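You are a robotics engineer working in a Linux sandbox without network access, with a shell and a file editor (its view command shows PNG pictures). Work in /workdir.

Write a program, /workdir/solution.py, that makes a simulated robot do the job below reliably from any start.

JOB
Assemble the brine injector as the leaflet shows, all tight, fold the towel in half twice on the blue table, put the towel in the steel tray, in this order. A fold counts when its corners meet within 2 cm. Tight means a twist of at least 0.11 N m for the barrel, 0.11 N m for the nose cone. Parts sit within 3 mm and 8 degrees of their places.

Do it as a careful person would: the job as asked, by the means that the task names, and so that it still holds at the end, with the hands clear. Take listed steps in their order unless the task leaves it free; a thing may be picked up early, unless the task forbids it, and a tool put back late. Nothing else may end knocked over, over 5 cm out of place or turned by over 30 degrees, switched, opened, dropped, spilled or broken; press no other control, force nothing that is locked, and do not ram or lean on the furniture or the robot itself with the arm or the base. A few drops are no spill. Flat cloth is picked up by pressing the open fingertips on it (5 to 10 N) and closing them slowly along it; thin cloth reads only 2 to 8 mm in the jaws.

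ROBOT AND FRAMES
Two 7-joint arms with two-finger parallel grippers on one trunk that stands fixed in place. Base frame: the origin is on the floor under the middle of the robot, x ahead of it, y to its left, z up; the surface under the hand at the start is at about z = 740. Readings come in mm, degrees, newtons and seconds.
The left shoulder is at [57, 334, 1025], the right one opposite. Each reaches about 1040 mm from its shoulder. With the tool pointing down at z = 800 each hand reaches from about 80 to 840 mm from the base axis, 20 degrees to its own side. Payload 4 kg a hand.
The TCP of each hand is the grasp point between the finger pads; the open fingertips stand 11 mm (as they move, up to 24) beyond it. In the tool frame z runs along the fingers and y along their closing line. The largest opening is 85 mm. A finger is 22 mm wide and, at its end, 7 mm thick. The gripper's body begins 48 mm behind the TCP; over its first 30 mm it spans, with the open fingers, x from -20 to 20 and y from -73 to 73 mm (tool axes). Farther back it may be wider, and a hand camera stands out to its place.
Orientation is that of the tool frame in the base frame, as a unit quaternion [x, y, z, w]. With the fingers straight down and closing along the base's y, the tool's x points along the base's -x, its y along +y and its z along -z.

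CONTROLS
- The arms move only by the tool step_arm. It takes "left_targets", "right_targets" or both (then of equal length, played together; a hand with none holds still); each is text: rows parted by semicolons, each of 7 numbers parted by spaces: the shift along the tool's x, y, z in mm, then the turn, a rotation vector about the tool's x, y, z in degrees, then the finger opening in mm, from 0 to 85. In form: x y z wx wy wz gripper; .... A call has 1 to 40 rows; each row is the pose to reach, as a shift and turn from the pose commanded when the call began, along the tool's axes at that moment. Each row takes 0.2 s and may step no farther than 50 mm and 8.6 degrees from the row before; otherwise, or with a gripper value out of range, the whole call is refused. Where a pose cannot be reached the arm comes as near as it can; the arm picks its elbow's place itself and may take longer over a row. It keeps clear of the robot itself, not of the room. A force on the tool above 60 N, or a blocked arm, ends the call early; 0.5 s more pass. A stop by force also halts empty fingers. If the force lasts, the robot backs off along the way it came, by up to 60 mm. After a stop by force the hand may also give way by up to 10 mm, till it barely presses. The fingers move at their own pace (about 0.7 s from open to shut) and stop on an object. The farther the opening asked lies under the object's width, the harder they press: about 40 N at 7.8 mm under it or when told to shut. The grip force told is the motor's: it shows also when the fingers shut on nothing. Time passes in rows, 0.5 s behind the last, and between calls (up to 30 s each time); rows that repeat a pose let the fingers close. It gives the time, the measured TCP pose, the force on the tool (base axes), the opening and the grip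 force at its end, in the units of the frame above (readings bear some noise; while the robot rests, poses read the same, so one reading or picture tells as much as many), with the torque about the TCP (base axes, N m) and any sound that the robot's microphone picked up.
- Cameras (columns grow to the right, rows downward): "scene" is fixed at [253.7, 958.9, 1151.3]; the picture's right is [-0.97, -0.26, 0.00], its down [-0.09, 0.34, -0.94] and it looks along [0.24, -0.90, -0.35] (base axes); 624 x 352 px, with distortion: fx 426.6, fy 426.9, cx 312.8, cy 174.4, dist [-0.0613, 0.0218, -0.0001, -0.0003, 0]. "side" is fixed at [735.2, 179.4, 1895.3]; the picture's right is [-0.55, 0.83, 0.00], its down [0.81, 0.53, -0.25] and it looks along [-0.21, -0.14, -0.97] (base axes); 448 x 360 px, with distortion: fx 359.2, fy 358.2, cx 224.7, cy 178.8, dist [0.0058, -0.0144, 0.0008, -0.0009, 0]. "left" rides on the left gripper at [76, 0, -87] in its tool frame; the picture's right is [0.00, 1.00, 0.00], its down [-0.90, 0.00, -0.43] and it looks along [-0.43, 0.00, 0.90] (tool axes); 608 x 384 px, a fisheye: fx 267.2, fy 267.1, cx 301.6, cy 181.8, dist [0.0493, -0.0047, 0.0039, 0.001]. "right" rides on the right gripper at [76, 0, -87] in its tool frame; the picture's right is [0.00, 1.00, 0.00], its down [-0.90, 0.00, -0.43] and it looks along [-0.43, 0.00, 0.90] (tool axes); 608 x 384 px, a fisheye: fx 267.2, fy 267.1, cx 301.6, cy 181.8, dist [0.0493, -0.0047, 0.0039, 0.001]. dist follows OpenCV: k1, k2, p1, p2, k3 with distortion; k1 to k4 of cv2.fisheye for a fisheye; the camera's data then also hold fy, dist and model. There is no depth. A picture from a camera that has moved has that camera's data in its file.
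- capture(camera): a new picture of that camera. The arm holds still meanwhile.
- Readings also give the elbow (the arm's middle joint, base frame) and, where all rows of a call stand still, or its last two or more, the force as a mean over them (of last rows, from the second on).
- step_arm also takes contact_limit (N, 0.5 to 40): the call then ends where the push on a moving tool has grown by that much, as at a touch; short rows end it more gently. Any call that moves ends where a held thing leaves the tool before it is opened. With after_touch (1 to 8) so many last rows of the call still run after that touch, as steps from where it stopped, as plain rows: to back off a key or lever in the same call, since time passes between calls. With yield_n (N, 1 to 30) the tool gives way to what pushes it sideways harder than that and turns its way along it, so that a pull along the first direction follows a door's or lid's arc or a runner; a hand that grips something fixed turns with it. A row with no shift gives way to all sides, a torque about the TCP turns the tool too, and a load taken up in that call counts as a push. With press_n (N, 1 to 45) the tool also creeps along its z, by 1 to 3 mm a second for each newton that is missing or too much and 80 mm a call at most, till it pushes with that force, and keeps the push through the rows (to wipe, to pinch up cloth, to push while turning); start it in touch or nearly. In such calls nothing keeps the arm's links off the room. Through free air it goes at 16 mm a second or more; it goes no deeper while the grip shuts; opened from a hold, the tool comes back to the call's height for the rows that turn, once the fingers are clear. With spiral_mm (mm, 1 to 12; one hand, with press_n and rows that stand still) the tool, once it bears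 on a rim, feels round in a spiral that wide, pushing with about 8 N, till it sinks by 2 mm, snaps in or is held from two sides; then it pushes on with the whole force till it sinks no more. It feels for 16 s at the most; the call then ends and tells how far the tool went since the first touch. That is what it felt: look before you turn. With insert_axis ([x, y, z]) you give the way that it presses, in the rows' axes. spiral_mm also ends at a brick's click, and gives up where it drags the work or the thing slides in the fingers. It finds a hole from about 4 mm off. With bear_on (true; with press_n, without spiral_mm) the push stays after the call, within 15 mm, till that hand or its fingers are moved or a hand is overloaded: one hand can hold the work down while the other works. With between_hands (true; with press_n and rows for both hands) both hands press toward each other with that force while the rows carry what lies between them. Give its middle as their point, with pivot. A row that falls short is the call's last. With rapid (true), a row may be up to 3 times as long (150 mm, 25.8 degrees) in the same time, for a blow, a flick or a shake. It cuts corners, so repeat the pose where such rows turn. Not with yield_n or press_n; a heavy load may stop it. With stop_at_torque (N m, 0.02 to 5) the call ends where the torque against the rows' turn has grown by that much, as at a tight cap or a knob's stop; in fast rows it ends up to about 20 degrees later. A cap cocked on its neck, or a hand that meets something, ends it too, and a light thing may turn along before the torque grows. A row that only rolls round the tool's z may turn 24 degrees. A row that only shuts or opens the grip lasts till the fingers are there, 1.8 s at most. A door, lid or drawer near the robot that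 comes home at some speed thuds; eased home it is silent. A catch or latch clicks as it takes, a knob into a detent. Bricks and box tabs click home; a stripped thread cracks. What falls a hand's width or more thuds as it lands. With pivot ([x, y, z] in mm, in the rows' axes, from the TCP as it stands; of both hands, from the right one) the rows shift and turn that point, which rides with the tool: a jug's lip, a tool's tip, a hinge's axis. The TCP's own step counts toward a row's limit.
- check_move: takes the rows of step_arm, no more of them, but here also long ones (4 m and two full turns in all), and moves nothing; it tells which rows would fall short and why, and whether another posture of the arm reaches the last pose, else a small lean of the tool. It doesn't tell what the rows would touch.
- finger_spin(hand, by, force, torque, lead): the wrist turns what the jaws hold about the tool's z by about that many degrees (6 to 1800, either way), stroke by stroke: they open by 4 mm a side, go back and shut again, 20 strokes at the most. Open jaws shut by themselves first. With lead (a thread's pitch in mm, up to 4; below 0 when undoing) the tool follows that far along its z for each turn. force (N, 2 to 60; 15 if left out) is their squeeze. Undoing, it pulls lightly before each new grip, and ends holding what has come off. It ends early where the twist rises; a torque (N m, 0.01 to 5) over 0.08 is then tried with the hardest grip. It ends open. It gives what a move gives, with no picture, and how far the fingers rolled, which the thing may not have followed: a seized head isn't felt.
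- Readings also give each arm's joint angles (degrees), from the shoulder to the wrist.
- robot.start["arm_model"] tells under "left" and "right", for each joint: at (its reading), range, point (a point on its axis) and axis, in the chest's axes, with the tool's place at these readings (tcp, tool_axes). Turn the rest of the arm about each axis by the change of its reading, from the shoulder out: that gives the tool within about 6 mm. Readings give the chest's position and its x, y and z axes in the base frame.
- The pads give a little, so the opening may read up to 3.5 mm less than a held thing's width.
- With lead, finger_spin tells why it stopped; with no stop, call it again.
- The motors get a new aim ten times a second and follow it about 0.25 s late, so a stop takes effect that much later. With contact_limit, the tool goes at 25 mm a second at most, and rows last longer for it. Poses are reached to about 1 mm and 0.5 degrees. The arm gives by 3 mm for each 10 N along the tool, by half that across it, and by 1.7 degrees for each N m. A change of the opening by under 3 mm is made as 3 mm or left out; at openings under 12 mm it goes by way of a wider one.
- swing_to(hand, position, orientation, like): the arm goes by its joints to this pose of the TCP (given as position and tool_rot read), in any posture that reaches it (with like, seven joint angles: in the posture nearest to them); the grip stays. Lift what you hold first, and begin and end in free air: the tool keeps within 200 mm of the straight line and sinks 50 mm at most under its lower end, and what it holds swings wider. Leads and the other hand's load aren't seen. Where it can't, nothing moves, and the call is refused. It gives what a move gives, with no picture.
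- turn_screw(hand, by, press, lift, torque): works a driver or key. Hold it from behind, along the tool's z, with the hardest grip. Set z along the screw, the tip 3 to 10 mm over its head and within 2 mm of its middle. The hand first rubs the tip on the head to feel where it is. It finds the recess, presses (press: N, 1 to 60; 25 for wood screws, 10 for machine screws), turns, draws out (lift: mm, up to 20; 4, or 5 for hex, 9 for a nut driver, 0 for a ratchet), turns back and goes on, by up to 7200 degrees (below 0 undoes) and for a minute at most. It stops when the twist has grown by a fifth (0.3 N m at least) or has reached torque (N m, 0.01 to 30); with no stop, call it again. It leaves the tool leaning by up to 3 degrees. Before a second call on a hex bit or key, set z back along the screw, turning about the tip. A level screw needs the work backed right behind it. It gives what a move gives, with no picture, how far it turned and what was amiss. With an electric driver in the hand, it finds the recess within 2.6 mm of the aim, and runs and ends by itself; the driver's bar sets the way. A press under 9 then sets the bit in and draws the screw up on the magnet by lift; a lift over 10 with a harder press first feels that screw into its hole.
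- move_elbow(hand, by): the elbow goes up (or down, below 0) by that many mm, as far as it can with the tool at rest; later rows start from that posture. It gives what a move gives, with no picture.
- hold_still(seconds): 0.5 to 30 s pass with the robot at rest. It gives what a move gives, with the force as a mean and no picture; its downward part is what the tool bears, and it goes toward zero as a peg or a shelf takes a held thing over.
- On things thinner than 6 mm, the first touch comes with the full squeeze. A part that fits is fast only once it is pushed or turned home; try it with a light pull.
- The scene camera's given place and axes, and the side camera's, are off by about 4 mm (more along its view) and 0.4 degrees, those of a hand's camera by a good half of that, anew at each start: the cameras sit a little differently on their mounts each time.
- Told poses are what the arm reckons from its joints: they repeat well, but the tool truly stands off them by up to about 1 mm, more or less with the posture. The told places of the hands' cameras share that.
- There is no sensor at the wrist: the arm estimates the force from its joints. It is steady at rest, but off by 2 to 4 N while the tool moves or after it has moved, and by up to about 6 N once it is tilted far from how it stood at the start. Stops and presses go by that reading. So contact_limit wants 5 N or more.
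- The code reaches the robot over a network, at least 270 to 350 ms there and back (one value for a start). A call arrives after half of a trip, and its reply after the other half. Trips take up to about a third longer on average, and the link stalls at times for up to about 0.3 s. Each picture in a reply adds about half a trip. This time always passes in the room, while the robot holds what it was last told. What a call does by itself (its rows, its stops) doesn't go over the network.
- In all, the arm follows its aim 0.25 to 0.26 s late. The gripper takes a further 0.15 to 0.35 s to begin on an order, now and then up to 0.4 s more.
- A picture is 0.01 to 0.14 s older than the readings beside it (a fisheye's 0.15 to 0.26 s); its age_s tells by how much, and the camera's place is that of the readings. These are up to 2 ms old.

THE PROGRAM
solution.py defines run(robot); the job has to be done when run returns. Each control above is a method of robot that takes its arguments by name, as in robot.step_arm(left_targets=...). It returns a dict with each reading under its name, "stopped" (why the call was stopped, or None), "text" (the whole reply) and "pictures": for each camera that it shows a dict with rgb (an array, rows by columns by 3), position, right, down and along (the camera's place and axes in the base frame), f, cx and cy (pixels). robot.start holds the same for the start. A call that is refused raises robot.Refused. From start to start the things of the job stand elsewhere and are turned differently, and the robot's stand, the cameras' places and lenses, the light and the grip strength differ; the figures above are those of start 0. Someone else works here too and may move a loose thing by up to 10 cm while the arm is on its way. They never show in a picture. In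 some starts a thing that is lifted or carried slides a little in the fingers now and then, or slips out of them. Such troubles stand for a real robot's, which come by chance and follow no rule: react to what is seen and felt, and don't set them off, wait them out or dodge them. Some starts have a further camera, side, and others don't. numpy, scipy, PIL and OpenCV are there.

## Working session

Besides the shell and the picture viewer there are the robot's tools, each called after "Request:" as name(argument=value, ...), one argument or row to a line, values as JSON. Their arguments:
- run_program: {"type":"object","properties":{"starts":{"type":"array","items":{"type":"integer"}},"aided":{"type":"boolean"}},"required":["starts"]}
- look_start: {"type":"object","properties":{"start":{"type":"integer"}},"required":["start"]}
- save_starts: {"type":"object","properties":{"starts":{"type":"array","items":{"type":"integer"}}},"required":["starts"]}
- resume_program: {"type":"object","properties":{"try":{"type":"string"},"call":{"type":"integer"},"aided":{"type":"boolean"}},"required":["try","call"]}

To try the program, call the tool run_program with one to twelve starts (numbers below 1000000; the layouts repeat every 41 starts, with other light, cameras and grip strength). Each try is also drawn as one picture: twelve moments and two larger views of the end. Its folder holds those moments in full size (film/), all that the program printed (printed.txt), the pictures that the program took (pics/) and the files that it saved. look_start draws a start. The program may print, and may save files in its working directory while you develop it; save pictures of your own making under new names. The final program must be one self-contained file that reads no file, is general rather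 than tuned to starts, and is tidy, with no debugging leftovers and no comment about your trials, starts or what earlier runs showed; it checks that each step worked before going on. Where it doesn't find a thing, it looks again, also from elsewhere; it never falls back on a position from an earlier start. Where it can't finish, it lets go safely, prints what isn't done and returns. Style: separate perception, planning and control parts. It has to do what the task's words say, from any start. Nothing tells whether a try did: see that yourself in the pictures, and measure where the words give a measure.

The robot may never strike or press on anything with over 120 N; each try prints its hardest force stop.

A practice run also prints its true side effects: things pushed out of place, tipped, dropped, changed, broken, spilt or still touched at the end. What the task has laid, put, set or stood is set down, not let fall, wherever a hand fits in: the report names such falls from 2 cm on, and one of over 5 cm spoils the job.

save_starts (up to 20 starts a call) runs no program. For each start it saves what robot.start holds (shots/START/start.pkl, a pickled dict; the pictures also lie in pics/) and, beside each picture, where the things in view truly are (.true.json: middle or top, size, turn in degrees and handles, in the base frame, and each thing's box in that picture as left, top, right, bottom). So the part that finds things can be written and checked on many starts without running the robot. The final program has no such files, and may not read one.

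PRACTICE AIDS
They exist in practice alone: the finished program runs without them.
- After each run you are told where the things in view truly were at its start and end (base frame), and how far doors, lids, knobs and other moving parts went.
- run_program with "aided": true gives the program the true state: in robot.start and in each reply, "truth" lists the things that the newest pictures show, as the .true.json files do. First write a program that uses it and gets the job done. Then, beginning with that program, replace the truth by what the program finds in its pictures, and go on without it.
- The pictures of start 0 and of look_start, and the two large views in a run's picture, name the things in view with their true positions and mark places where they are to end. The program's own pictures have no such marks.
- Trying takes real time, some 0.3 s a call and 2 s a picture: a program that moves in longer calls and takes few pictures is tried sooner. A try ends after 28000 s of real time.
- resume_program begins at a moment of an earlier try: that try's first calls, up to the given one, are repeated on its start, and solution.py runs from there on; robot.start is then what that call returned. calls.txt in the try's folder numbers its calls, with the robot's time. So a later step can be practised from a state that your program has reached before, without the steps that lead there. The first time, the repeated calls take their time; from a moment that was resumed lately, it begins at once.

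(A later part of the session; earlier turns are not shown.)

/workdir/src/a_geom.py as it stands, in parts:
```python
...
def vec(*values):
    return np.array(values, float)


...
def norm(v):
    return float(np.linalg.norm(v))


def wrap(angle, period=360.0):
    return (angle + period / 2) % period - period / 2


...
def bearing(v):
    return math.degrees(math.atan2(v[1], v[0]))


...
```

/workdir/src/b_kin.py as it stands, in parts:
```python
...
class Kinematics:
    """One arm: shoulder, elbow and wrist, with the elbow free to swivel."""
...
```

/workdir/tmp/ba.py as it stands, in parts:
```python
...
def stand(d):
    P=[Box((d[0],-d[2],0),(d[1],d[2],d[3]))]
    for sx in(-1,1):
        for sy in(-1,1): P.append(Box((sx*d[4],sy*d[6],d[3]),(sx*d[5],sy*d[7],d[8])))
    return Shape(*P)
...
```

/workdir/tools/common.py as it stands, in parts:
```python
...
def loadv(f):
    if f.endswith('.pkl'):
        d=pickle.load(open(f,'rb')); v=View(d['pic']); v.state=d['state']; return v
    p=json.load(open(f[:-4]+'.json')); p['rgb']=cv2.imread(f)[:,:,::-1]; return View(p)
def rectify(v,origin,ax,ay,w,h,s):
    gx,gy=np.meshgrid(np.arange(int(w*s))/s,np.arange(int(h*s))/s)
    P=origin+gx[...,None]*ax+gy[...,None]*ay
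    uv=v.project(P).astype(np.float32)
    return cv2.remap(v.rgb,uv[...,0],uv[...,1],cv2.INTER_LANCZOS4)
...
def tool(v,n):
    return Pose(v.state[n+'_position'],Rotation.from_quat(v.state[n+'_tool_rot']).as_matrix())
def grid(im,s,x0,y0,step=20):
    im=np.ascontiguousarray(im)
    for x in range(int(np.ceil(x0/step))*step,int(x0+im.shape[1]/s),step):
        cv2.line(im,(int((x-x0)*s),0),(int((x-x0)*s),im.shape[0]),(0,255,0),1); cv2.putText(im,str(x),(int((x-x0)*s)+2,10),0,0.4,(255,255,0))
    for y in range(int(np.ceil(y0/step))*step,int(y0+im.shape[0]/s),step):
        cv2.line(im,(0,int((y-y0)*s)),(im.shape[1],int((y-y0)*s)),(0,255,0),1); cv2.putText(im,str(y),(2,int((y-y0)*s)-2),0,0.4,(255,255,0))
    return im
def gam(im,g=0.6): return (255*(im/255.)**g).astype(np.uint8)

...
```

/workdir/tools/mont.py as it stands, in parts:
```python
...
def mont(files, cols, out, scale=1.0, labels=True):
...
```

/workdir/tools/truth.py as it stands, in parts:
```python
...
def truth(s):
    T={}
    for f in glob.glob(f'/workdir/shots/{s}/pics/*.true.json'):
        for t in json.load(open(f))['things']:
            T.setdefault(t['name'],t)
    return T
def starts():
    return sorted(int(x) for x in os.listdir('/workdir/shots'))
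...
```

```bash
cd /workdir && cat src/d_view.py src/e_fit.py tools/common.py tools/truth.py exp/base0.py exp/e3.py
```

```text
# ---------------------------------------------------------------------------
# Perception: pictures and colours
# ---------------------------------------------------------------------------

TABLE_BLUE = vec(0.55, 0.665, 0.82)


def over(value, level, width):
    """A soft step from 0 to 1 around the level."""
    return np.clip(0.5 + (value - level) / (2 * width), 0, 1)


def under(value, level, width):
    return 1 - over(value, level, width)


def hue_within(u, v, low, high, strength):
    """Tints whose direction in the plane of u and v lies between two angles, and that are at least so strong."""
    off = np.abs(wrap(np.degrees(np.arctan2(v, u)) - (low + high) / 2))
    return under(off, (high - low) / 2, 6) * over(np.hypot(u, v), strength, 0.3 * strength)


# u = log(red / green), v = log(blue / green), light = 1 for white.
COLOURS = {
    "blue": lambda u, v, light: hue_within(u, v, 105, 160, 0.15) * over(light, 0.22, 0.06),
    "wood": lambda u, v, light: hue_within(u, v, -80, -40, 0.18) * under(np.hypot(u, v), 0.62, 0.1),
    "white": lambda u, v, light: under(np.hypot(u, v), 0.16, 0.06) * over(light, 0.55, 0.15),
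    "purple": lambda u, v, light: hue_within(u, v, 35, 100, 0.27) * over(light, 0.13, 0.05),
    "red": lambda u, v, light: hue_within(u, v, -22, 22, 0.36) * over(light, 0.13, 0.05),
    "orange": lambda u, v, light: hue_within(u, v, -57, -26, 0.52) * over(light, 0.2, 0.06),
    "yellow": lambda u, v, light: hue_within(u, v, -100, -72, 0.62) * over(light, 0.25, 0.08),
    "brass": lambda u, v, light: hue_within(u, v, -88, -55, 0.6) * over(light, 0.12, 0.05),
    "green": lambda u, v, light: hue_within(u, v, -175, -115, 0.22) * over(light, 0.13, 0.05),
    "black": lambda u, v, light: under(light, 0.42, 0.14) * under(np.hypot(u, v), 0.3, 0.12),
    "steel": lambda u, v, light: under(hue_within(u, v, 105, 160, 0.17), 0.5, 0.6) * under(np.hypot(u, v), 0.4, 0.15),
}


class View:
    """A picture with its camera."""

    def __init__(self, picture, table_colour=None):
        self.rgb = np.ascontiguousarray(picture["rgb"]).astype(np.uint8)
        axes = np.array([picture["right"], picture["down"], picture["along"]], float).T
        self.pose = Pose(picture["position"], Rotation.from_matrix(axes).as_matrix())
        self.focal = vec(picture["f"], picture.get("fy", picture["f"]))
        self.centre = vec(picture["cx"], picture["cy"])
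        self.dist = np.array(picture.get("dist", np.zeros(5)), float)
        self.fisheye = picture.get("model") == "fisheye"
        self.table_colour = self._table_colour(table_colour)
        self.colours = self.rgb.astype(np.float32) * np.float32(TABLE_BLUE / self.table_colour)
        smooth = cv2.GaussianBlur(self.colours, (0, 0), 0.8)
        self.light = smooth.mean(2)
        self.tint = np.log((smooth[..., ::2] + 0.02) / (smooth[..., 1:2] + 0.02))
        self.shades = cv2.GaussianBlur(self.colours, (0, 0), 0.5) @ np.float32(
            [[45, 150, 60], [45, -150, 60], [45, 0, -120]])
        self._likeness = {}

    def _table_colour(self, known):
        """The table's colour in this picture; it sets the white balance and the brightness."""
        pixels = cv2.blur(self.rgb, (5, 5))[::4, ::4].reshape(-1, 3) + 1.0
        pixels = pixels[pixels[:, 1] > 50]
        tints = np.log(pixels[:, ::2] / pixels[:, 1:2])
        if known is not None:
            near = np.linalg.norm(tints - np.log(known[::2] / known[1]), axis=1) < 0.09
            return known * np.median(pixels[near, 1]) / known[1] if near.sum() > 600 else known
        blueness = tints[:, 1] - tints[:, 0]
        mode = np.median(tints[blueness > np.percentile(blueness, 80)], axis=0)
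        for _ in range(5):
            near = np.linalg.norm(tints - mode, axis=1) < 0.1
            mode = tints[near].mean(0)
        return np.median(pixels[near], axis=0)

    def likeness(self, colour):
        """For each pixel, how much it looks like this colour (0 to 1)."""
        if colour not in self._likeness:
            self._likeness[colour] = np.float32(COLOURS[colour](self.tint[..., 0], self.tint[..., 1], self.light))
        return self._likeness[colour]

    def shows(self, pixels):
        """Which of these pixels lie in the picture."""
        inside = ((pixels > 3) & (pixels < np.array(self.rgb.shape[1::-1]) - 4)).all(-1)
        return inside & (np.linalg.norm(pixels - self.centre, axis=-1) < 0.47 * self.rgb.shape[1] + 999 * (not self.fisheye))

    def project(self, points):
        """Pixels of points given in the base frame."""
        q = (np.asarray(points, float) - self.pose.p) @ self.pose.R
        k = self.dist
        if self.fisheye:
            r = np.maximum(np.hypot(q[..., 0], q[..., 1]), 1e-9)
            t = np.arctan2(r, q[..., 2])
            t2 = t * t
            xy = q[..., :2] * (t * (1 + t2 * (k[0] + t2 * (k[1] + t2 * (k[2] + t2 * k[3])))) / r)[..., None]
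        else:
            xy = np.clip(q[..., :2] / np.maximum(q[..., 2:], 1e-6), -1.6, 1.6)
            r2 = (xy ** 2).sum(-1, keepdims=True)
            xy = xy * (1 + r2 * (k[0] + r2 * k[1]))
        return xy * self.focal + self.centre

    def rays(self, pixels):
        """Unit directions in the base frame through these pixels."""
        xy = (np.asarray(pixels, float) - self.centre) / self.focal
        rd = np.maximum(np.hypot(xy[..., 0], xy[..., 1]), 1e-9)
        k, t = self.dist, rd.copy()
        for _ in range(10):
            t2 = t * t
            t = rd / (1 + t2 * (k[0] + t2 * (k[1] + (t2 * (k[2] + t2 * k[3]) if self.fisheye else 0))))
        t = t if self.fisheye else np.arctan(t)
        q = np.concatenate([xy * (np.sin(t) / rd)[..., None], np.cos(t)[..., None]], -1)
        return q @ self.pose.R.T

    def on_level(self, pixels, z):
        """Where the rays through these pixels meet the height z."""
        d = self.rays(pixels)
        return self.pose.p + d * ((z - self.pose.p[2]) / np.minimum(d[..., 2:], -1e-3))


def hull_sides(flat):
    """Indices of a flat point set's convex hull, and each side's outward normal and offset."""
    order = cv2.convexHull(flat.astype(np.float32), returnPoints=False)[:, 0]
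    sides = np.roll(flat[order], -1, axis=0) - flat[order]
    normals = units(sides[:, ::-1] * [1, -1])
    return order, normals, (normals * flat[order]).sum(1)


def outline(shape, pose, eye, hiding=(), spacing=1.3):
    """Points on a shape's silhouette as seen from the eye, and the direction out of the shape at each."""
    towards = pose @ shape.middle - eye
    depth = norm(towards)
    frame = align(Z, towards)

    def flatten(points):
        q = (points - eye) @ frame
        return depth * q[:, :2] / np.maximum(q[:, 2:], 5.0)

    corners = [pose @ piece.vertices for piece in shape.pieces]
    hulls = [hull_sides(flatten(c)) for c in corners]
    points, outwards = [], []
    for i, (vertices, (order, normals, _)) in enumerate(zip(corners, hulls)):
        ring = vertices[np.append(order, order[0])]
        run = np.append(0, np.cumsum(np.linalg.norm(np.diff(flatten(ring), axis=0), axis=1)))
        stops = np.arange(spacing / 2, run[-1], spacing)
        found = np.stack([np.interp(stops, run, ring[:, k]) for k in range(3)], 1)
        out = normals[np.searchsorted(run, stops) - 1]
        probe = flatten(found) + 0.8 * out
        keep = np.ones(len(found), bool)
        for j, (_, other, offsets) in enumerate(hulls):
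            if j != i:
                keep &= (probe @ other.T - offsets).max(1) > 0
        points.append(found[keep])
        outwards.append(out[keep] @ frame[:, :2].T)
    points, outwards = np.concatenate(points), np.concatenate(outwards)
    seen = ~hidden(points + outwards, eye, hiding) & ~hidden(points - outwards, eye, hiding)
    return points[seen], outwards[seen]


def hidden(points, eye, bodies):
    """Which points lie behind one of these bodies."""
    result = np.zeros(len(points), bool)
    ranges = np.linalg.norm(points - eye, axis=1)
    rays = (points - eye) / ranges[:, None]
    for body in bodies:
        inverse = body.pose.inverse()
        start, local = inverse @ eye, rays @ body.pose.R
        for piece in body.shape.pieces:
            middle = piece.vertices.mean(0)
            size = np.linalg.norm(piece.vertices - middle, axis=1).max()
            along = local @ (middle - start)
            near = ~result & (norm(middle - start) ** 2 - along ** 2 < size ** 2) & (along - size < ranges)
            if near.any():
                steps = along[near, None] + np.linspace(-size, size, int(min(size, 40)) + 4)
                inside = piece.distance(start + local[near, None] * steps[..., None]) < 0.3
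                result[near] = (inside & (steps < ranges[near, None] - 2.5)).any(1)
    return result


def sample(image, pixels):
    pixels = pixels.astype(np.float32)
    return cv2.remap(image, pixels[..., 0], pixels[..., 1], cv2.INTER_LINEAR, borderMode=cv2.BORDER_REPLICATE)


class Sighting:
    """A body in a view. The body may ride on a carrier; the view's pose may be corrected through a mount."""

    STEP = 0.5

    def __init__(self, view, body, carrier=None, mount=None, hiding=(), spacing=1.3, weight=1.0):
        self.view, self.body, self.mount = view, body, mount
        self.carrier = carrier or Pose(np.zeros(3))
        self.hiding, self.spacing, self.weight = hiding, spacing, weight
        self.support = 0.0

    @property
    def camera(self):
        return self.view.pose @ self.mount.pose if self.mount else self.view.pose

    def project(self, points):
        return self.view.project((self.view.pose @ self.camera.inverse()) @ points)

    def measure(self, reach):
        """Look for the edge within reach (pixels) of each point of the predicted outline."""
        pose = self.carrier @ self.body.pose
        points, outwards = outline(self.body.shape, pose, self.camera.p, self.hiding, self.spacing)
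        pixels = self.project(points)
        seen = self.view.shows(pixels)
        points, outwards, pixels = points[seen], outwards[seen], pixels[seen]
        self.local, self.pixels = pose.inverse() @ points, pixels
        if not len(points):
            self.normals, self.edges, self.trust = pixels, pixels, np.zeros(0)
            return
        along = units(self.project(points + 0.1 * units(np.cross(outwards, points - self.camera.p))) - pixels)
        normals = along[:, ::-1] * [1, -1]
        normals *= np.sign(((self.project(points + 0.1 * outwards) - pixels) * normals).sum(1))[:, None]
        offsets = np.arange(-reach - 2, reach + 2.01, self.STEP)
        line = pixels[:, None] + normals[:, None] * offsets[:, None]
        profile = sum(sample(self.view.shades, line + k * along[:, None]) for k in (-1, 0, 1)) / 3
        strength = np.linalg.norm(profile[:, 4:] - profile[:, :-4], axis=-1)
        score = np.minimum(strength, 30 + 0.2 * strength)[:, 2:-2]
        if self.body.colour:
            belongs = sample(self.view.likeness(self.body.colour), line)
            score = score * (0.1 + np.clip(belongs[:, :-8] - belongs[:, 8:], 0, 1))
        peaks = (strength[:, 2:-2] >= strength[:, 1:-3]) & (strength[:, 2:-2] >= strength[:, 3:-1])
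        score = score * peaks * np.exp(-0.5 * (offsets[4:-4] / reach) ** 2)
        rows, best = np.arange(len(points)), score.argmax(1)
        before, at, after = (strength[rows, best + k] for k in (1, 2, 3))
        shift = np.clip(0.5 * (before - after) / np.minimum(before - 2 * at + after, -1e-3), -1, 1)
        self.normals = normals
        self.edges = pixels + normals * (offsets[4:-4][best] + shift * self.STEP)[:, None]
        self.trust = np.clip((score[rows, best] - 2) / 10, 0, 1)

    def linearise(self):
        """Edge errors in pixels, the points, and how a shift of each changes its error."""
        points = (self.carrier @ self.body.pose) @ self.local
        pixels = self.project(points)
        slope = np.stack([((self.project(points + 0.1 * e) - pixels) * self.normals).sum(1) * 10 for e in (X, Y, Z)], 1)
        return ((pixels - self.edges) * self.normals).sum(1), points, slope


def twist_rows(points, slope, frame):
    slope = slope @ frame.R
    return np.hstack([slope, np.radians(np.cross(frame.inverse() @ points, slope))])


def fit(sightings, reaches=(6, 4, 2.5, 2, 1.5)):
    """Move the bodies and mounts, within their play, till their outlines lie on the edges in the pictures.

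    Each sighting's support becomes the share of its outline that is borne out."""
    free = list({id(b): b for s in sightings for b in (s.body, s.mount) if b is not None and b.play.any()}.values())
    slots = {id(b): slice(6 * i, 6 * i + 6) for i, b in enumerate(free)}
    stiffness = 1 / np.maximum(np.concatenate([b.play for b in free] or [[]]), 1e-4) ** 2
    origins, state = [b.pose for b in free], np.zeros(6 * len(free))
    for reach in reaches:
        for s in sightings:
            s.measure(reach)
        for _ in range(3 if free else 0):
            normal, gradient = np.diag(stiffness), stiffness * state
            for s in sightings:
                errors, points, slope = s.linearise()
                rows = np.zeros((len(errors), len(state)))
                if id(s.body) in slots:
                    rows[:, slots[id(s.body)]] = twist_rows(points, slope, s.carrier @ s.body.frame)
                if id(s.mount) in slots:
                    rows[:, slots[id(s.mount)]] = -twist_rows(points, slope, s.view.pose @ s.mount.frame)
                weights = s.weight * s.trust / (1 + (errors / (0.35 * reach)) ** 2) ** 2
                normal, gradient = normal + rows.T @ (rows * weights[:, None]), gradient + rows.T @ (weights * errors)
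            state = state - np.linalg.solve(normal, gradient)
            for body, origin in zip(free, origins):
                step = state[slots[id(body)]]
                body.pose = body.frame @ Pose(step[:3], from_rotvec(step[3:])) @ body.frame.inverse() @ origin
    for s in sightings:
        errors = s.linearise()[0]
        s.support = float((s.trust * np.exp(-0.5 * errors ** 2)).sum() / max(len(errors), 12))
    return float(np.average([s.support for s in sightings], weights=[len(s.trust) + 1 for s in sightings]))

import sys,glob,pickle,json,os
sys.path.insert(0,'/workdir/src'); sys.path.insert(0,'/workdir/tools')
for _f in sorted(glob.glob('/workdir/src/*.py')): exec(compile(open(_f).read(),_f,'exec'))
from mont import mont
def loadv(f):
    if f.endswith('.pkl'):
        d=pickle.load(open(f,'rb')); v=View(d['pic']); v.state=d['state']; return v
    p=json.load(open(f[:-4]+'.json')); p['rgb']=cv2.imread(f)[:,:,::-1]; return View(p)
def rectify(v,origin,ax,ay,w,h,s):
    gx,gy=np.meshgrid(np.arange(int(w*s))/s,np.arange(int(h*s))/s)
    P=origin+gx[...,None]*ax+gy[...,None]*ay
    uv=v.project(P).astype(np.float32)
    return cv2.remap(v.rgb,uv[...,0],uv[...,1],cv2.INTER_LANCZOS4)
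def save(f,rgb): cv2.imwrite(f,np.ascontiguousarray(rgb[:,:,::-1]))
np.set_printoptions(precision=2,suppress=True,linewidth=170)
def tool(v,n):
    return Pose(v.state[n+'_position'],Rotation.from_quat(v.state[n+'_tool_rot']).as_matrix())
def grid(im,s,x0,y0,step=20):
    im=np.ascontiguousarray(im)
    for x in range(int(np.ceil(x0/step))*step,int(x0+im.shape[1]/s),step):
        cv2.line(im,(int((x-x0)*s),0),(int((x-x0)*s),im.shape[0]),(0,255,0),1); cv2.putText(im,str(x),(int((x-x0)*s)+2,10),0,0.4,(255,255,0))
    for y in range(int(np.ceil(y0/step))*step,int(y0+im.shape[0]/s),step):
        cv2.line(im,(0,int((y-y0)*s)),(im.shape[1],int((y-y0)*s)),(0,255,0),1); cv2.putText(im,str(y),(2,int((y-y0)*s)-2),0,0.4,(255,255,0))
    return im
def gam(im,g=0.6): return (255*(im/255.)**g).astype(np.uint8)

def overlay(s,scale=4,pad=14,size=None):
    pts=s.project((s.carrier@s.body.pose)@s.local)
    if len(pts)==0: return np.zeros((50,50,3),np.uint8)
    lo=np.maximum(pts.min(0)-pad,0).astype(int); hi=(pts.max(0)+pad).astype(int)
    crop=gam(s.view.rgb,0.75)[lo[1]:hi[1],lo[0]:hi[0],::-1]
    if size: scale=size/max(crop.shape[:2])
    im=cv2.resize(crop,None,fx=scale,fy=scale,interpolation=cv2.INTER_CUBIC)
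    for p,e,t in zip(pts,s.edges,s.trust):
        q=((p-lo+0.5)*scale-0.5).round().astype(int); cv2.circle(im,tuple(map(int,q)),1,(0,0,255),-1)
        if t>0.3: q=((e-lo+0.5)*scale-0.5).round().astype(int); cv2.circle(im,tuple(map(int,q)),1,(0,255,0),-1)
    return im
def tune(build,d,free,iters=5,reach=(4,3,2,1.5,1.5),verbose=True):
    """build(d) -> sets shapes and returns sightings. Gauss-Newton on dims by re-measured outline offsets."""
    d=np.array(d,float)
    def cost(dd,r):
        S=build(dd); fit(S,(r,r))
        num=den=0
        for s in S:
            e=s.linearise()[0]; num+=(s.trust*np.exp(-0.5*(e/(0.45*r))**2)).sum(); den+=len(e)
        return -num/den
    for r in reach[:iters]:
        h=0.17*r
        for i in free:
            e=np.zeros(len(d)); e[i]=h
            a,b,c=cost(d-e,r),cost(d,r),cost(d+e,r)
            cur=a-2*b+c
            st=np.clip(0.5*(a-c)/cur,-1.5,1.5) if cur>1e-5 else (np.sign(a-c) if abs(a-c)>1e-3 else 0)
            d=d+st*e
        if verbose: print(r,d,round(cost(d,r),3),flush=True)
    return d
import json,glob,os
def truth(s):
    T={}
    for f in glob.glob(f'/workdir/shots/{s}/pics/*.true.json'):
        for t in json.load(open(f))['things']:
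            T.setdefault(t['name'],t)
    return T
def starts():
    return sorted(int(x) for x in os.listdir('/workdir/shots'))
if __name__=='__main__':
    names=set()
    for s in starts(): names|=set(truth(s))
    for n in sorted(names):
        print(n)
        for s in starts():
            t=truth(s).get(n)
            if t: print('  ',s,{k:v for k,v in t.items() if k not in('name','box','corners')})
            else: print('  ',s,None)
import pickle
class Hand:
    def __init__(self, rig, name):
        self.rig, self.name = rig, name
        self.grip = 85.0
    @property
    def pose(self):
        r=self.rig.last
        return Pose(r[self.name+'_position'], Rotation.from_quat(r[self.name+'_tool_rot']).as_matrix())
    @property
    def force(self): return np.array(self.rig.last[self.name+'_ft_force'])
    @property
    def width(self): return self.rig.last[self.name+'_gripper_width']
    def text(self, poses, grips):
        inv=self.pose.inverse()
        rows=[]
        for q,g in zip(poses,grips):
            d=inv@q
            rows.append(' '.join('%.2f'%v for v in [*d.p,*rotvec(d.R),g]))
        return '; '.join(rows)
    def move(self, goal, grip=None, step=40., ang=8., hold=1, **kw):
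        if grip is not None: self.grip=grip
        for _ in range(4):
            a=self.pose
            d,w=a.gap(goal)
            n=max(1,int(math.ceil(max(d/step,w/ang))))
            m=min(n,40-hold)
            poses=[a.towards(goal,(i+1)/n) for i in range(m)]
            poses+=[poses[-1]]*hold
            r=self.rig.call('step_arm',**{self.name+'_targets':self.text(poses,[self.grip]*len(poses))},**kw)
            if m==n or r['stopped']: break
        return r
    def cam_to(self, p, R, **kw):
        return self.move(Pose(np.array(p)-R@vec(76,0,-87),R),**kw)
class Rig:
    def __init__(self, robot):
        self.robot=robot; self.last=robot.start; self.n=0; self.verbose=True
        self.left=Hand(self,'left'); self.right=Hand(self,'right')
    def call(self,name,**kw):
        r=getattr(self.robot,name)(**kw)
        if 'left_position' in r: self.last=r
        if self.verbose: print(name, 't',r.get('t'), 'stopped',r.get('stopped'), list(r.get('pictures',{})))
        return r
    def snap(self,cam,tag=''):
        r=self.call('capture',camera=cam)
        p=r['pictures'][cam]
        self.n+=1
        pickle.dump({'pic':p,'state':{k:v for k,v in self.last.items() if k not in('pictures','text')}},open('v%03d_%s_%s.pkl'%(self.n,cam,tag),'wb'))
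        return View(p)
import time
np.set_printoptions(precision=1,suppress=True,linewidth=150)
CAM=Pose(vec(76,0,-87),np.array([[0,1,0],[-0.9009,0,-0.4341],[-0.4341,0,0.9009]]).T)
LOG=open('log.txt','w')
def log(*a): print(*a,file=LOG,flush=True)
def swing(rig,H,K,P):
    q,c=K.best_posture([P],near=np.array(rig.last[H.name+'_joint angles']))
    t=rig.last['t']; q0=np.array(rig.last[H.name+'_joint angles']); p0=H.pose
    if not np.isfinite(c): log('no posture',P.p); return False
    try:
        r=rig.call('swing_to',hand=H.name,position=P.p.tolist(),orientation=Rotation.from_matrix(P.R).as_quat().tolist(),like=q[0].tolist())
    except rig.robot.Refused as e:
        log('refused',e); return False
    q1=np.array(r[H.name+'_joint angles'])
    log('swing',H.name,'dt %.1f'%(r['t']-t),'dq',q1-q0,'dist %.0f %.0f'%p0.gap(P),'err',q1-q[0],'%.1f %.2f'%H.pose.gap(P),r['stopped'],[l for l in r['text'].split('\n') if ': [' not in l and 'gripper' not in l][1:])
    return True
def look(target,dist,yaw,pitch,off=0):
    R=down(yaw,pitch); d=R@CAM.R@turn(X,off)@Z
    return Pose(np.array(target)-d*dist-R@CAM.p,R)
def run(robot):
    rig=Rig(robot); L,R=rig.left,rig.right; rig.verbose=False
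    KL,KR=Kinematics(robot.start,'left'),Kinematics(robot.start,'right')
    S=vec(611,117,775)
    swing(rig,R,KR,Pose(vec(400,-400,1000),down(-90)))
    for yaw,pitch,dist in ((10,0,200),(60,0,200),(120,0,200),(180,-10,210),(240,0,200),(290,0,200),(10,20,200),(60,20,210),(10,-25,190),(180,-30,190),(90,-25,200),(270,-25,200)):
        P=look(S,dist,yaw,pitch,8)
        P.p[2]=max(P.p[2],895 if 170<yaw<330 or yaw==120 else 870)
        L.move(L.pose.shifted(Z*60))
        if swing(rig,L,KL,P.shifted(Z*60)):
            L.move(P); rig.snap('left','stand')
    L.move(L.pose.shifted(Z*60))
    swing(rig,L,KL,Pose(vec(450,480,950),down(90)))
    L.move(Pose(vec(500,440,830),down(90,-15)))
    for g in (85,60,40,21,8,0):
        L.move(L.pose,grip=g,hold=4); rig.snap('left','fing')
    L.move(L.pose.shifted(Z*150),grip=85)
    for yaw in (0,90):
        swing(rig,L,KL,Pose(vec(520,60,1000),down(yaw)))
        if yaw==0: swing(rig,R,KR,look(vec(520,60,1080),260,90,64,8))
        for g in (85,40,21):
            L.move(L.pose,grip=g,hold=4); rig.snap('right','grip')
    r=rig.call('check_move',left_targets='0 0 -50 0 0 0 85; 0 0 -400 0 0 0 85; 0 0 0 0 0 -100 85')
    log({k:v for k,v in r.items()})
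    r=rig.call('check_move',left_targets='0 0 -20 0 0 0 85')
    log({k:v for k,v in r.items()})
```

View /workdir/start0/pics/000_left.png

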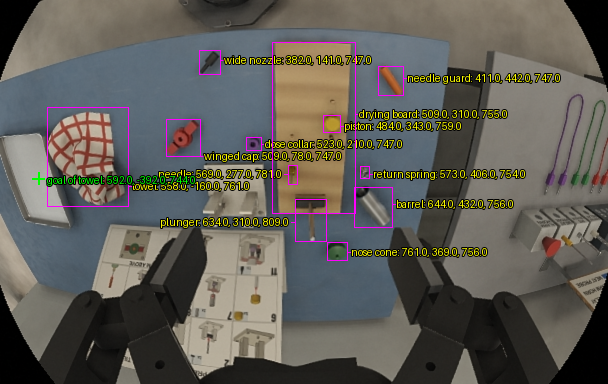

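```bash
cd /workdir && ls runs runs/*/ | head -80; ls tmp; cat tmp/ba.py; cat shots/0/pics/*left*.true.json | head -c 2500
```

```text
runs:
002_start11
003_start0
003_start10
003_start2
003_start8
004_start11

runs/002_start11/:
calls.txt
film
film.png
pics
printed.txt
solution.py
v001_right_all.pkl
v002_right_leaf.pkl
v003_right_leaf.pkl
v004_right_leaf.pkl
v005_right_leaf.pkl
v006_right_leaf.pkl
v007_right_leaf.pkl
v008_right_leaf.pkl
v009_right_leaf.pkl
v010_right_leaf.pkl
v011_right_leaf.pkl
v012_right_leaf.pkl
v013_right_leaf.pkl
v014_right_leaf.pkl
v015_right_leaf.pkl
v016_right_leaf.pkl
v017_left_parts.pkl
v018_left_parts.pkl
v019_left_parts.pkl
v020_left_parts.pkl
v021_left_parts.pkl
v022_left_parts.pkl
v023_left_parts.pkl
v024_left_parts.pkl
v025_left_parts.pkl

runs/003_start0/:
calls.txt
film
film.png
pics
printed.txt
solution.py
v001_right_top.pkl
v002_left_pre.pkl
v003_left_up.pkl

runs/003_start10/:
calls.txt
film
film.png
pics
printed.txt
solution.py
v001_right_top.pkl
v002_left_pre.pkl
v003_left_up.pkl

runs/003_start2/:
calls.txt
film
film.png
pics
printed.txt
solution.py
v001_right_top.pkl
v002_left_pre.pkl
v003_left_up.pkl

runs/003_start8/:
calls.txt
film
film.png
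pics
printed.txt
a.png
b.png
ba.py
leaf0.png
leaf1.png
leaf2.png
m.png
m2.png
import sys,time; sys.path.insert(0,'tools')
from common import *
tc=loadv('shots/11/pics/000_left.png').table_colour
def lv(f):
    d=pickle.load(open(f,'rb')); v=View(d['pic'],tc); v.state=d['state']; return v
V=[lv(f) for f in sorted(glob.glob('runs/004*/v*stand.pkl'))]+[lv(f) for f in sorted(glob.glob('runs/002*/v*parts.pkl'))[:5]]
def stand(d):
    P=[Box((d[0],-d[2],0),(d[1],d[2],d[3]))]
    for sx in(-1,1):
        for sy in(-1,1): P.append(Box((sx*d[4],sy*d[6],d[3]),(sx*d[5],sy*d[7],d[8])))
    return Shape(*P)
I=Pose(np.zeros(3))
def tip(w): return 11+math.sqrt(57.15**2-(37.1-(85-w)/2)**2)-43.5
hid=Shape(Box((-20,40,-80),(20,78,11)),Box((-20,-40,-80),(20,-78,11)),Box((-20,-45,-100),(20,45,-45)))
for top in (82.5,):
    B=Body(stand([-70,40,55,12,8.6,16.1,22,42,top]),Pose(vec(629,119,740)),(5,5,0.7,0.1,0.1,3),colour='white')
    M=Body(None,I,(2,2,2,.25,.25,.25),frame=I)
    S=[Sighting(v,B,mount=M,hiding=[Body(hid,tool(v,'left'))],spacing=2,weight=0.3) for v in V]
    print(top,fit(S,(8,6,4,2.5,2,1.5)),B.pose.p,rotvec(B.pose.R),M.pose.p,rotvec(M.pose.R))
    if 1: M0=M.pose
F=[lv(f) for f in sorted(glob.glob('runs/004*/v*fing.pkl'))]
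def pads(w,e):
    t=tip(w)+e[0]
    return Shape(*[Box((-e[1],s*(w/2+e[2]),t-37),(e[1],s*(w/2+e[3]),t)) for s in(-1,1)],*[Box((-e[4],s*(w/2+5),t-37),(e[4],s*(w/2+e[5]),t-e[6])) for s in(-1,1)])
def links(w): return Shape(*[Box((-18,s*(w/2-0),tip(w)-60),(18,s*(w/2+35),tip(w)-33)) for s in(-1,1)])

M2=Body(None,M0,frame=I)
def build2(e):
    global M2
    M2=Body(None,M0,(2,2,2,0.001,0.001,0.001),frame=I)
    return [Sighting(v,Body(pads(v.state['left_gripper_width'],e),tool(v,'left')),mount=M2,hiding=[Body(links(v.state['left_gripper_width']),tool(v,'left'))],spacing=0.8) for v in F[:5]]
def build3(e):
    S=build2(e); fit(S,(5,4,3)); return S
e=tune(build3,[0,11,0.2,6.5,8,12.5,6],range(2,7),reach=(3,2,2,1.5))
S2=build3(e); fit(S2,(2,)); print([round(s.support,2) for s in S2],M2.pose.p,M0.p)
for s in S2:
    s.mount=Body(None,M2.pose,(2,2,2,0.001,0.001,0.001),frame=I); fit([s],(2,2,1.5)); print(s.mount.pose.p,s.support)
S2=build2(e); M2.play=vec(2,2,2,1,1,1); print(fit(S2,(5,4,3,2,2,1.5)),M2.pose.p,rotvec(M2.pose.R))
mont([overlay(s,size=900) for s in S2[:1]+S2[3:4]],2,'tmp/a.png')
{"time_s": 0.0, "things": [{"name": "plunger", "centre": [634.0, 310.0, 809.0], "size": [56.0, 16.0, 119.0], "yaw": -90.0, "tilt": 0, "foot_top_z": [750.0, 869.0], "box": [295, 199, 326, 241]}, {"name": "dose collar", "centre": [523.0, 210.0, 747.0], "size": [21.0, 21.0, 14.0], "yaw": -112.0, "tilt": 0, "foot_top_z": [740.0, 754.0], "box": [246, 137, 261, 150]}, {"name": "return spring", "centre": [573.0, 406.0, 754.0], "size": [14.0, 14.0, 28.0], "yaw": 11.0, "tilt": 0, "foot_top_z": [740.0, 768.0], "box": [360, 166, 369, 178]}, {"name": "winged cap", "centre": [509.0, 78.0, 747.0], "size": [80.0, 36.0, 15.0], "yaw": 131.0, "tilt": 0, "foot_top_z": [740.0, 755.0], "box": [166, 119, 200, 156]},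 {"name": "piston", "centre": [484.0, 343.0, 759.0], "size": [26.0, 26.0, 19.0], "yaw": 128.0, "tilt": 0, "foot_top_z": [750.0, 769.0], "box": [323, 115, 340, 132]}, {"name": "barrel", "centre": [644.0, 432.0, 756.0], "size": [33.0, 33.0, 80.0], "yaw": -141.0, "tilt": 90, "foot_top_z": [740.0, 773.0], "box": [354, 187, 392, 227]}, {"name": "nose cone", "centre": [761.0, 369.0, 756.0], "size": [41.0, 41.0, 32.0], "yaw": 128.0, "tilt": 0, "foot_top_z": [740.0, 772.0], "box": [327, 242, 347, 260]}, {"name": "needle", "centre": [569.0, 277.0, 781.0], "size": [14.0, 14.0, 62.0], "yaw": -90.0, "tilt": 0, "foot_top_z": [750.0, 812.0], "box": [288, 165, 297, 184]}, {"name": "needle guard", "centre": [411.0, 442.0, 747.0], "size": [14.0, 14.0, 53.0], "yaw": 40.0, "tilt": 90, "foot_top_z": [740.0, 754.0], "box": [378, 66, 403, 95]}, {"name": "wide nozzle", "centre": [382.0, 141.0, 747.0], "size": [15.0, 15.0, 40.0], "yaw": -44.0, "tilt": 90, "foot_top_z": [740.0, 755.0], "box": [199, 50, 220, 74]}, {"name": "towel", "centre": [558.0, -160.0, 761.0], "corners": [[647.0, -180.0, 750.0], [632.0, -96.0, 741.0], [453.0, -79.0, 743.0], [493.0, -271.0, 756.0]], "top_z": 810.0, "own_corners": [[557.0, -99.0, 745.0], [647.0, -180.0, 750.0], [607.0, -212.0, 762.0], [453.0, -79.0, 743.0]], "lies_open": 0.3, "box": [47, 107, 128, 206]}, {"name": "blue table", "top": [680.0, -75.0, 740.0], "size": [1230.0, 680.0], "yaw": -90.0}, {"name": "tray", "top": [592.0, -392.0, 744.0], "size": [209.0, 249.0], "yaw": -92.0}, {"name": "drying board", "centre": [509.0, 310.0, 755.0], "size": [120.0, 310.0, 30.0], "yaw": -90.0, "tilt": 0, "foot_top_z": [740.0, 770.0], "box": [272, 42, 355, 213]}]}
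```

View /workdir/tmp/leaf0.png

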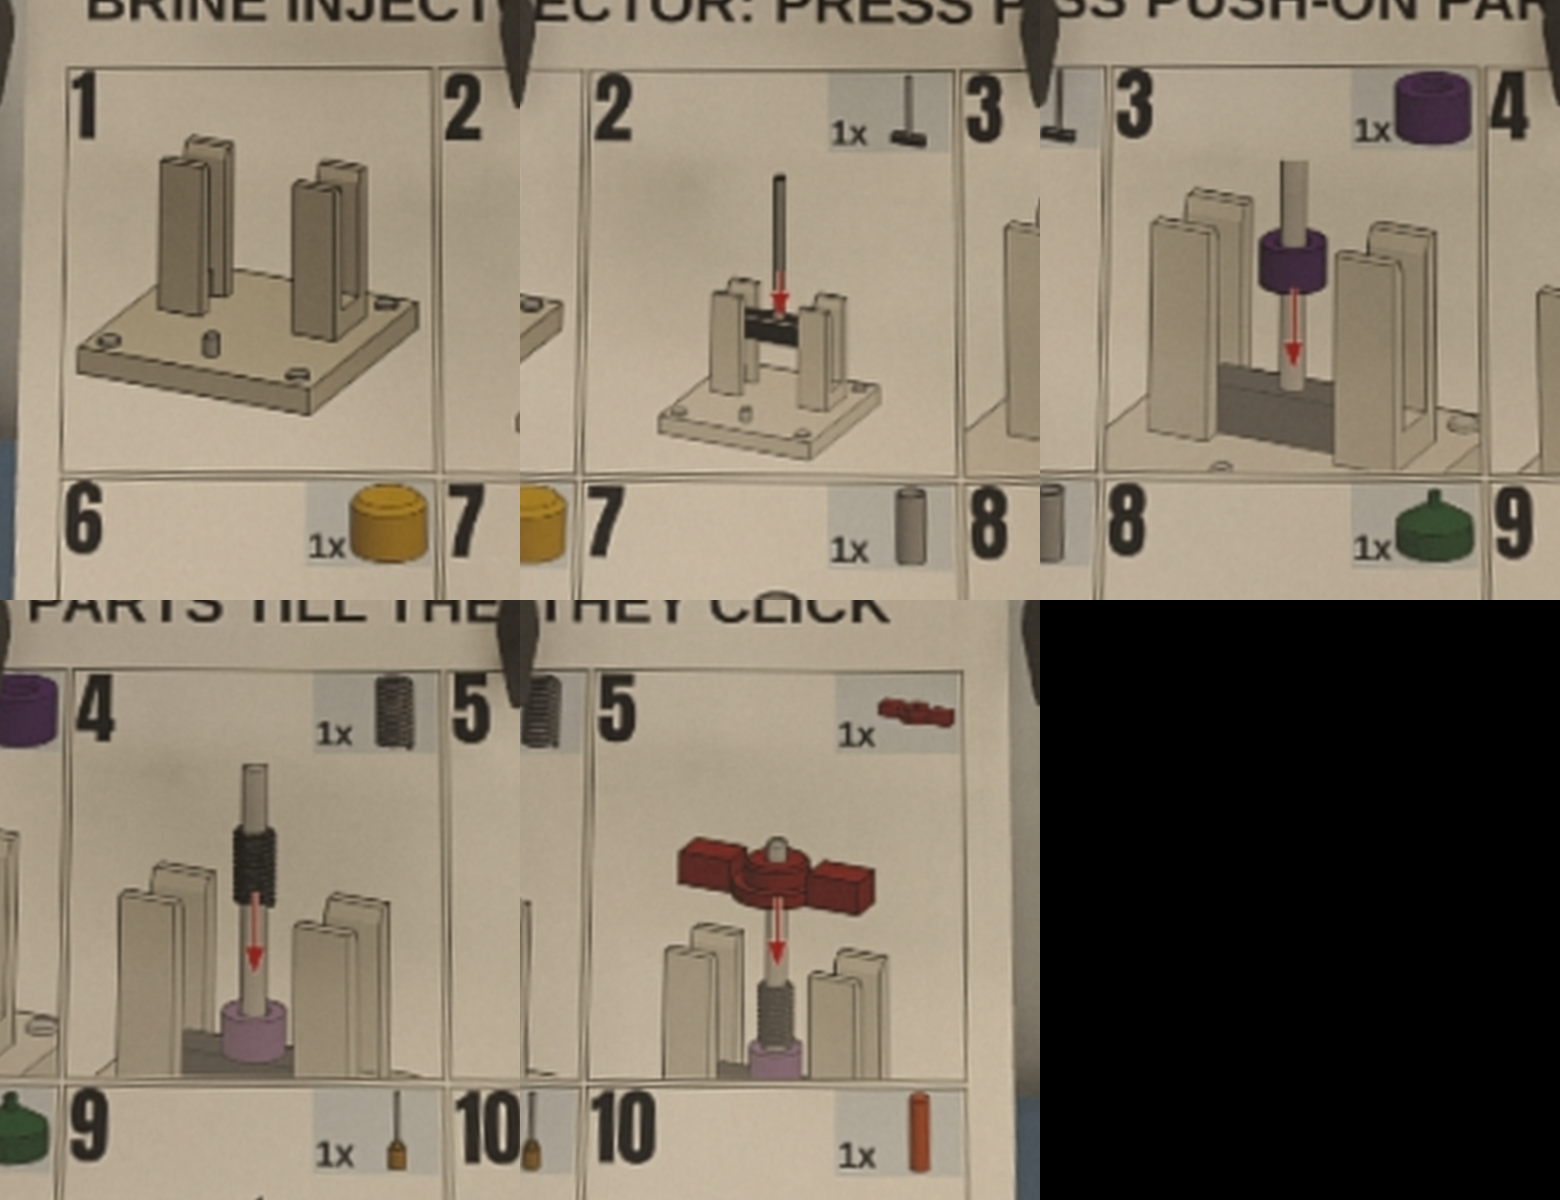

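```bash
cd /workdir && cat tools/mont.py; python -c "
import sys; sys.path.insert(0,'tools')
from common import *
fs=sorted(glob.glob('runs/004*/v*stand.pkl'))
ims=[cv2.resize(gam(loadv(f).rgb,0.8)[40:260,180:430,::-1],None,fx=2,fy=2,interpolation=cv2.INTER_CUBIC) for f in fs[:6]]
mont(ims,3,'tmp/a.png')
"
```

```text
import sys, cv2, numpy as np
def mont(files, cols, out, scale=1.0, labels=True):
    ims=[]
    for f in files:
        im=cv2.imread(f) if isinstance(f,str) else f
        if im is None: continue
        if scale!=1: im=cv2.resize(im,None,fx=scale,fy=scale,interpolation=cv2.INTER_CUBIC if scale>1 else cv2.INTER_AREA)
        im=im.copy()
        if labels and isinstance(f,str): cv2.putText(im,'/'.join(f.split('/')[-3:])[-34:],(3,12),cv2.FONT_HERSHEY_SIMPLEX,0.4,(0,255,255),1)
        ims.append(im)
    h=max(i.shape[0] for i in ims); w=max(i.shape[1] for i in ims)
    rows=(len(ims)+cols-1)//cols
    M=np.zeros((rows*h,cols*w,3),np.uint8)
    for k,i in enumerate(ims):
        M[(k//cols)*h:(k//cols)*h+i.shape[0],(k%cols)*w:(k%cols)*w+i.shape[1]]=i
    cv2.imwrite(out,M)
if __name__=='__main__':
    mont(sys.argv[4:],int(sys.argv[2]),sys.argv[1],float(sys.argv[3]))
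```

View /workdir/tmp/a.png

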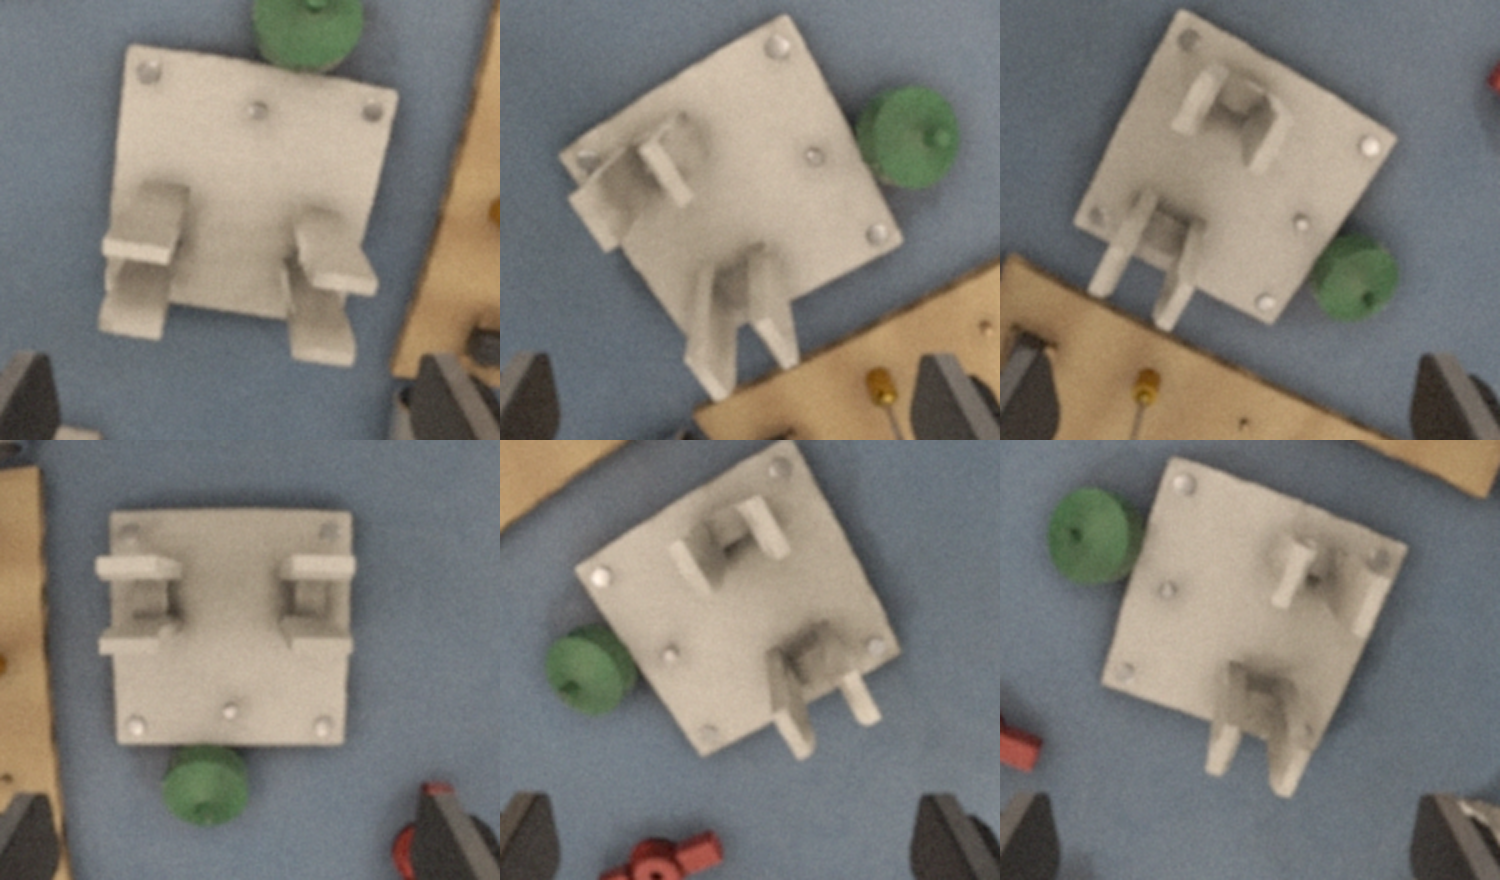

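```bash
cd /workdir && python -c "
import sys; sys.path.insert(0,'tools')
from common import *
from truth import *
for s in starts():
    T=truth(s); st=pickle.load(open(f'shots/{s}/start.pkl','rb')); K=Kinematics(st,'left')
    t=T['blue table']; c=np.array(t['top'][:2]); S=c+vec(-50,245)
    out='%2d tab %s yaw %.0f stand %s d=%.0f |'%(s,c,t['yaw'],S,norm(S-K.shoulder[:2]))
    for n,b in T.items():
        if 'centre' in b and n not in('towel',):
            d=norm(np.array(b['centre'][:2])-K.shoulder[:2])
            if d>700 or d<260: out+=' %s %.0f'%(n,d)+(' (ax %.0f)'%wrap(b['yaw']-bearing(np.array(b['centre'])-K.shoulder)) if b['tilt']>60 else '')
    print(out)
print(K.limits.T, K.shoulder)
print(T['plunger'])
"; cat runs/004*/log.txt | cut -c1-170 | head -20
```

```text
 0 tab [680. -75.] yaw -90 stand [630. 170.] d=592 | nose cone 702
 1 tab [630. -75.] yaw -90 stand [580. 170.] d=544 |
 2 tab [680. -75.] yaw -90 stand [630. 170.] d=592 | return spring 747 leaflet 813
 3 tab [630. -75.] yaw -90 stand [580. 170.] d=544 | steel tray 820
 4 tab [630. -25.] yaw -90 stand [580. 220.] d=531 | needle guard 256 (ax 135) leaflet 731
 5 tab [ 580. -125.] yaw -90 stand [530. 120.] d=515 | barrel 196 (ax 97) leaflet 717 steel tray 895
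 6 tab [730. -25.] yaw -90 stand [680. 220.] d=630 | nose cone 710 steel tray 858
 7 tab [730.  25.] yaw -90 stand [680. 270.] d=623 | plunger 712 wide nozzle 758 (ax -120)
 8 tab [680. -25.] yaw -90 stand [630. 220.] d=580 | plunger 710 wide nozzle 756 (ax -105)
 9 tab [780. -75.] yaw -90 stand [730. 170.] d=689 | plunger 719 return spring 779 piston 830 steel tray 945
10 tab [730. -75.] yaw -90 stand [680. 170.] d=640 |
11 tab [ 680. -125.] yaw -90 stand [630. 120.] d=607 | steel tray 932 leaflet 939
12 tab [530. -75.] yaw -90 stand [480. 170.] d=449 | dose collar 229 nose cone 249 leaflet 786
13 tab [ 580. -125.] yaw -90 stand [530. 120.] d=515 | nose cone 242
14 tab [630. -75.] yaw -90 stand [580. 170.] d=544 | leaflet 809
15 tab [ 630. -125.] yaw -90 stand [580. 120.] d=561 |
16 tab [630.  25.] yaw -90 stand [580. 270.] d=524 | leaflet 718
17 tab [730.  25.] yaw -90 stand [680. 270.] d=623 | barrel 700 (ax -112)
18 tab [680. -25.] yaw -90 stand [630. 220.] d=580 |
19 tab [680.  25.] yaw -90 stand [630. 270.] d=573 |
[[-175. -126. -175.    2. -175. -117. -175.]
 [ 175.  126.  175.  145.  175.  117.  175.]] [  60.07  329.89 1024.8 ]
{'name': 'plunger', 'centre': [649.0, 428.0, 809.0], 'size': [56.0, 16.0, 119.0], 'yaw': -96.0, 'tilt': 0, 'foot_top_z': [750.0, 869.0], 'box': [112, 79, 133, 103]}
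swing right dt 3.6 dq [-42.  -17.4  -2.   24.2 -12.2 -12.6 -53.5] dist 236 90 err [ 2.9 -0.1  2.8 -0.4 -0.   0.   0.3] 0.6 0.36 None []
swing left dt 3.1 dq [ 44.4  30.4  47.2 -22.2   2.3 -16.2  -5.8] dist 319 10 err [-1.2 -0.1 -1.8 -0.2 -1.   0.5 -0.8] 0.6 0.33 None []
swing left dt 3.3 dq [  4.   -3.1  12.3   3.1  -9.5  -2.6 -44.5] dist 12 50 err [-1.9 -0.4 -2.6  0.3 -0.8  0.5 -0.9] 0.3 0.15 None []
swing left dt 4.1 dq [  1.2  -2.9   1.9   2.3  -1.7   0.3 -59.6] dist 23 60 err [-0.9 -0.5 -0.8  0.4 -2.   0.2  0. ] 0.5 0.10 None []
swing left dt 4.5 dq [  1.8  -8.6  -2.1  17.2   6.2 -16.8 -68.5] dist 27 61 err [-0.1 -0.7  0.   0.6 -2.3 -0.1  0.6] 0.5 0.38 None []
swing left dt 3.7 dq [  2.3   9.8   4.6 -19.4  -7.   17.5 -53. ] dist 27 60 err [ 0.4 -0.9  1.8  0.6 -3.6 -0.1  1. ] 0.5 0.27 None []
swing left dt 3.5 dq [ -0.3   1.9  -0.5  -3.7   0.7   1.9 -49.8] dist 13 50 err [-0.7 -0.8  0.1  0.6 -2.8  0.1  0.4] 0.2 0.24 None []
swing left dt 13.6 dq [ -9.5  -9.6 -23.1  31.6  34.1 -25.8 249.3] dist 33 82 err [-1.7  0.1 -2.6 -0.2 -0.6  0.4 -0.6] 0.3 0.39 None []
swing left dt 3.0 dq [ 19.8   8.7  20.7 -24.1 -12.7  24.  -37.7] dist 22 50 err [-1.4 -0.5 -2.   0.5 -0.9  0.  -0.9] 0.2 0.22 None []
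no posture [666.3 126.8 930. ]
swing left dt 8.5 dq [  -9.6  -19.4   -5.3   49.5   16.1  -51.5 -146.4] dist 74 126 err [ 1.8 -0.9  2.4  0.2 -3.8 -1.3  1.9] 0.6 0.23 None []
swing left dt 8.8 dq [-29.7  20.4  -7.6 -31.4 -52.9  26.9 153.7] dist 88 90 err [-0.9 -0.4 -1.6  0.1 -1.   0.5 -0.9] 0.6 0.44 None []
swing left dt 11.5 dq [  49.2   17.4   31.2  -46.7   25.4   43.3 -207.5] dist 117 180 err [-1.4 -1.1 -0.   1.5 -2.9 -0.3 -0.2] 0.4 0.27 None []
swing left dt 11.9 dq [-85.8 -34.8 -42.5  70.9  -0.1 -43.1 215.2] dist 450 180 err [ 0.6 -0.4  0.3 -0.4 -1.1  0.1 -0.1] 0.3 0.20 None []
swing left dt 4.0 dq [ 65.3   1.8  15.8 -15.5   8.1   6.3  40. ] dist 380 91 err [-1.2 -0.1 -1.6 -0.1 -1.1  0.2 -0.4] 0.3 0.16 None []
swing right dt 9.0 dq [  31.4   13.    23.5  -16.8  -66.6    7.1 -160.8] dist 367 180 err [ 0.1  0.2 -0.8 -0.2  0.1  0.8 -0.8] 0.4 0.23 None []
swing left dt 5.8 dq [  8.7  -2.7  17.1   0.8 -10.   -1.8 -82.5] dist 0 90 err [-0.4 -0.8  0.1  0.6 -2.2 -0.   0.6] 0.4 0.30 None []
{'stopped': None, 'text': 'left hand would fall short: row 2, 3 (row 2: joint 6 at its end (1 is at the shoulder); short by 191.0 mm and 2.0 degrees; another posture of t
{'stopped': None, 'text': 'every row is in reach', 'every row is in reach': '', 'pictures': {}}
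```

```bash
cd /workdir && python -c "
import sys; sys.path.insert(0,'tools')
from common import *
fs=sorted(glob.glob('runs/004*/v*grip.pkl'))
ims=[]
for i in (0,2,3,5):
    v=loadv(fs[i]); T=tool(v,'left')
    ax=T.R[:,0] if i<3 else T.R[:,1]
    im=rectify(v,T@(vec(-110,0,-190) if i<3 else vec(0,-110,-190)),ax,T.R[:,2],220,230,3)
    ims.append(grid(gam(im,0.5),3,-110,-190)[:,:,::-1])
mont(ims,2,'tmp/a.png')
"
```

```text
(no output)
```

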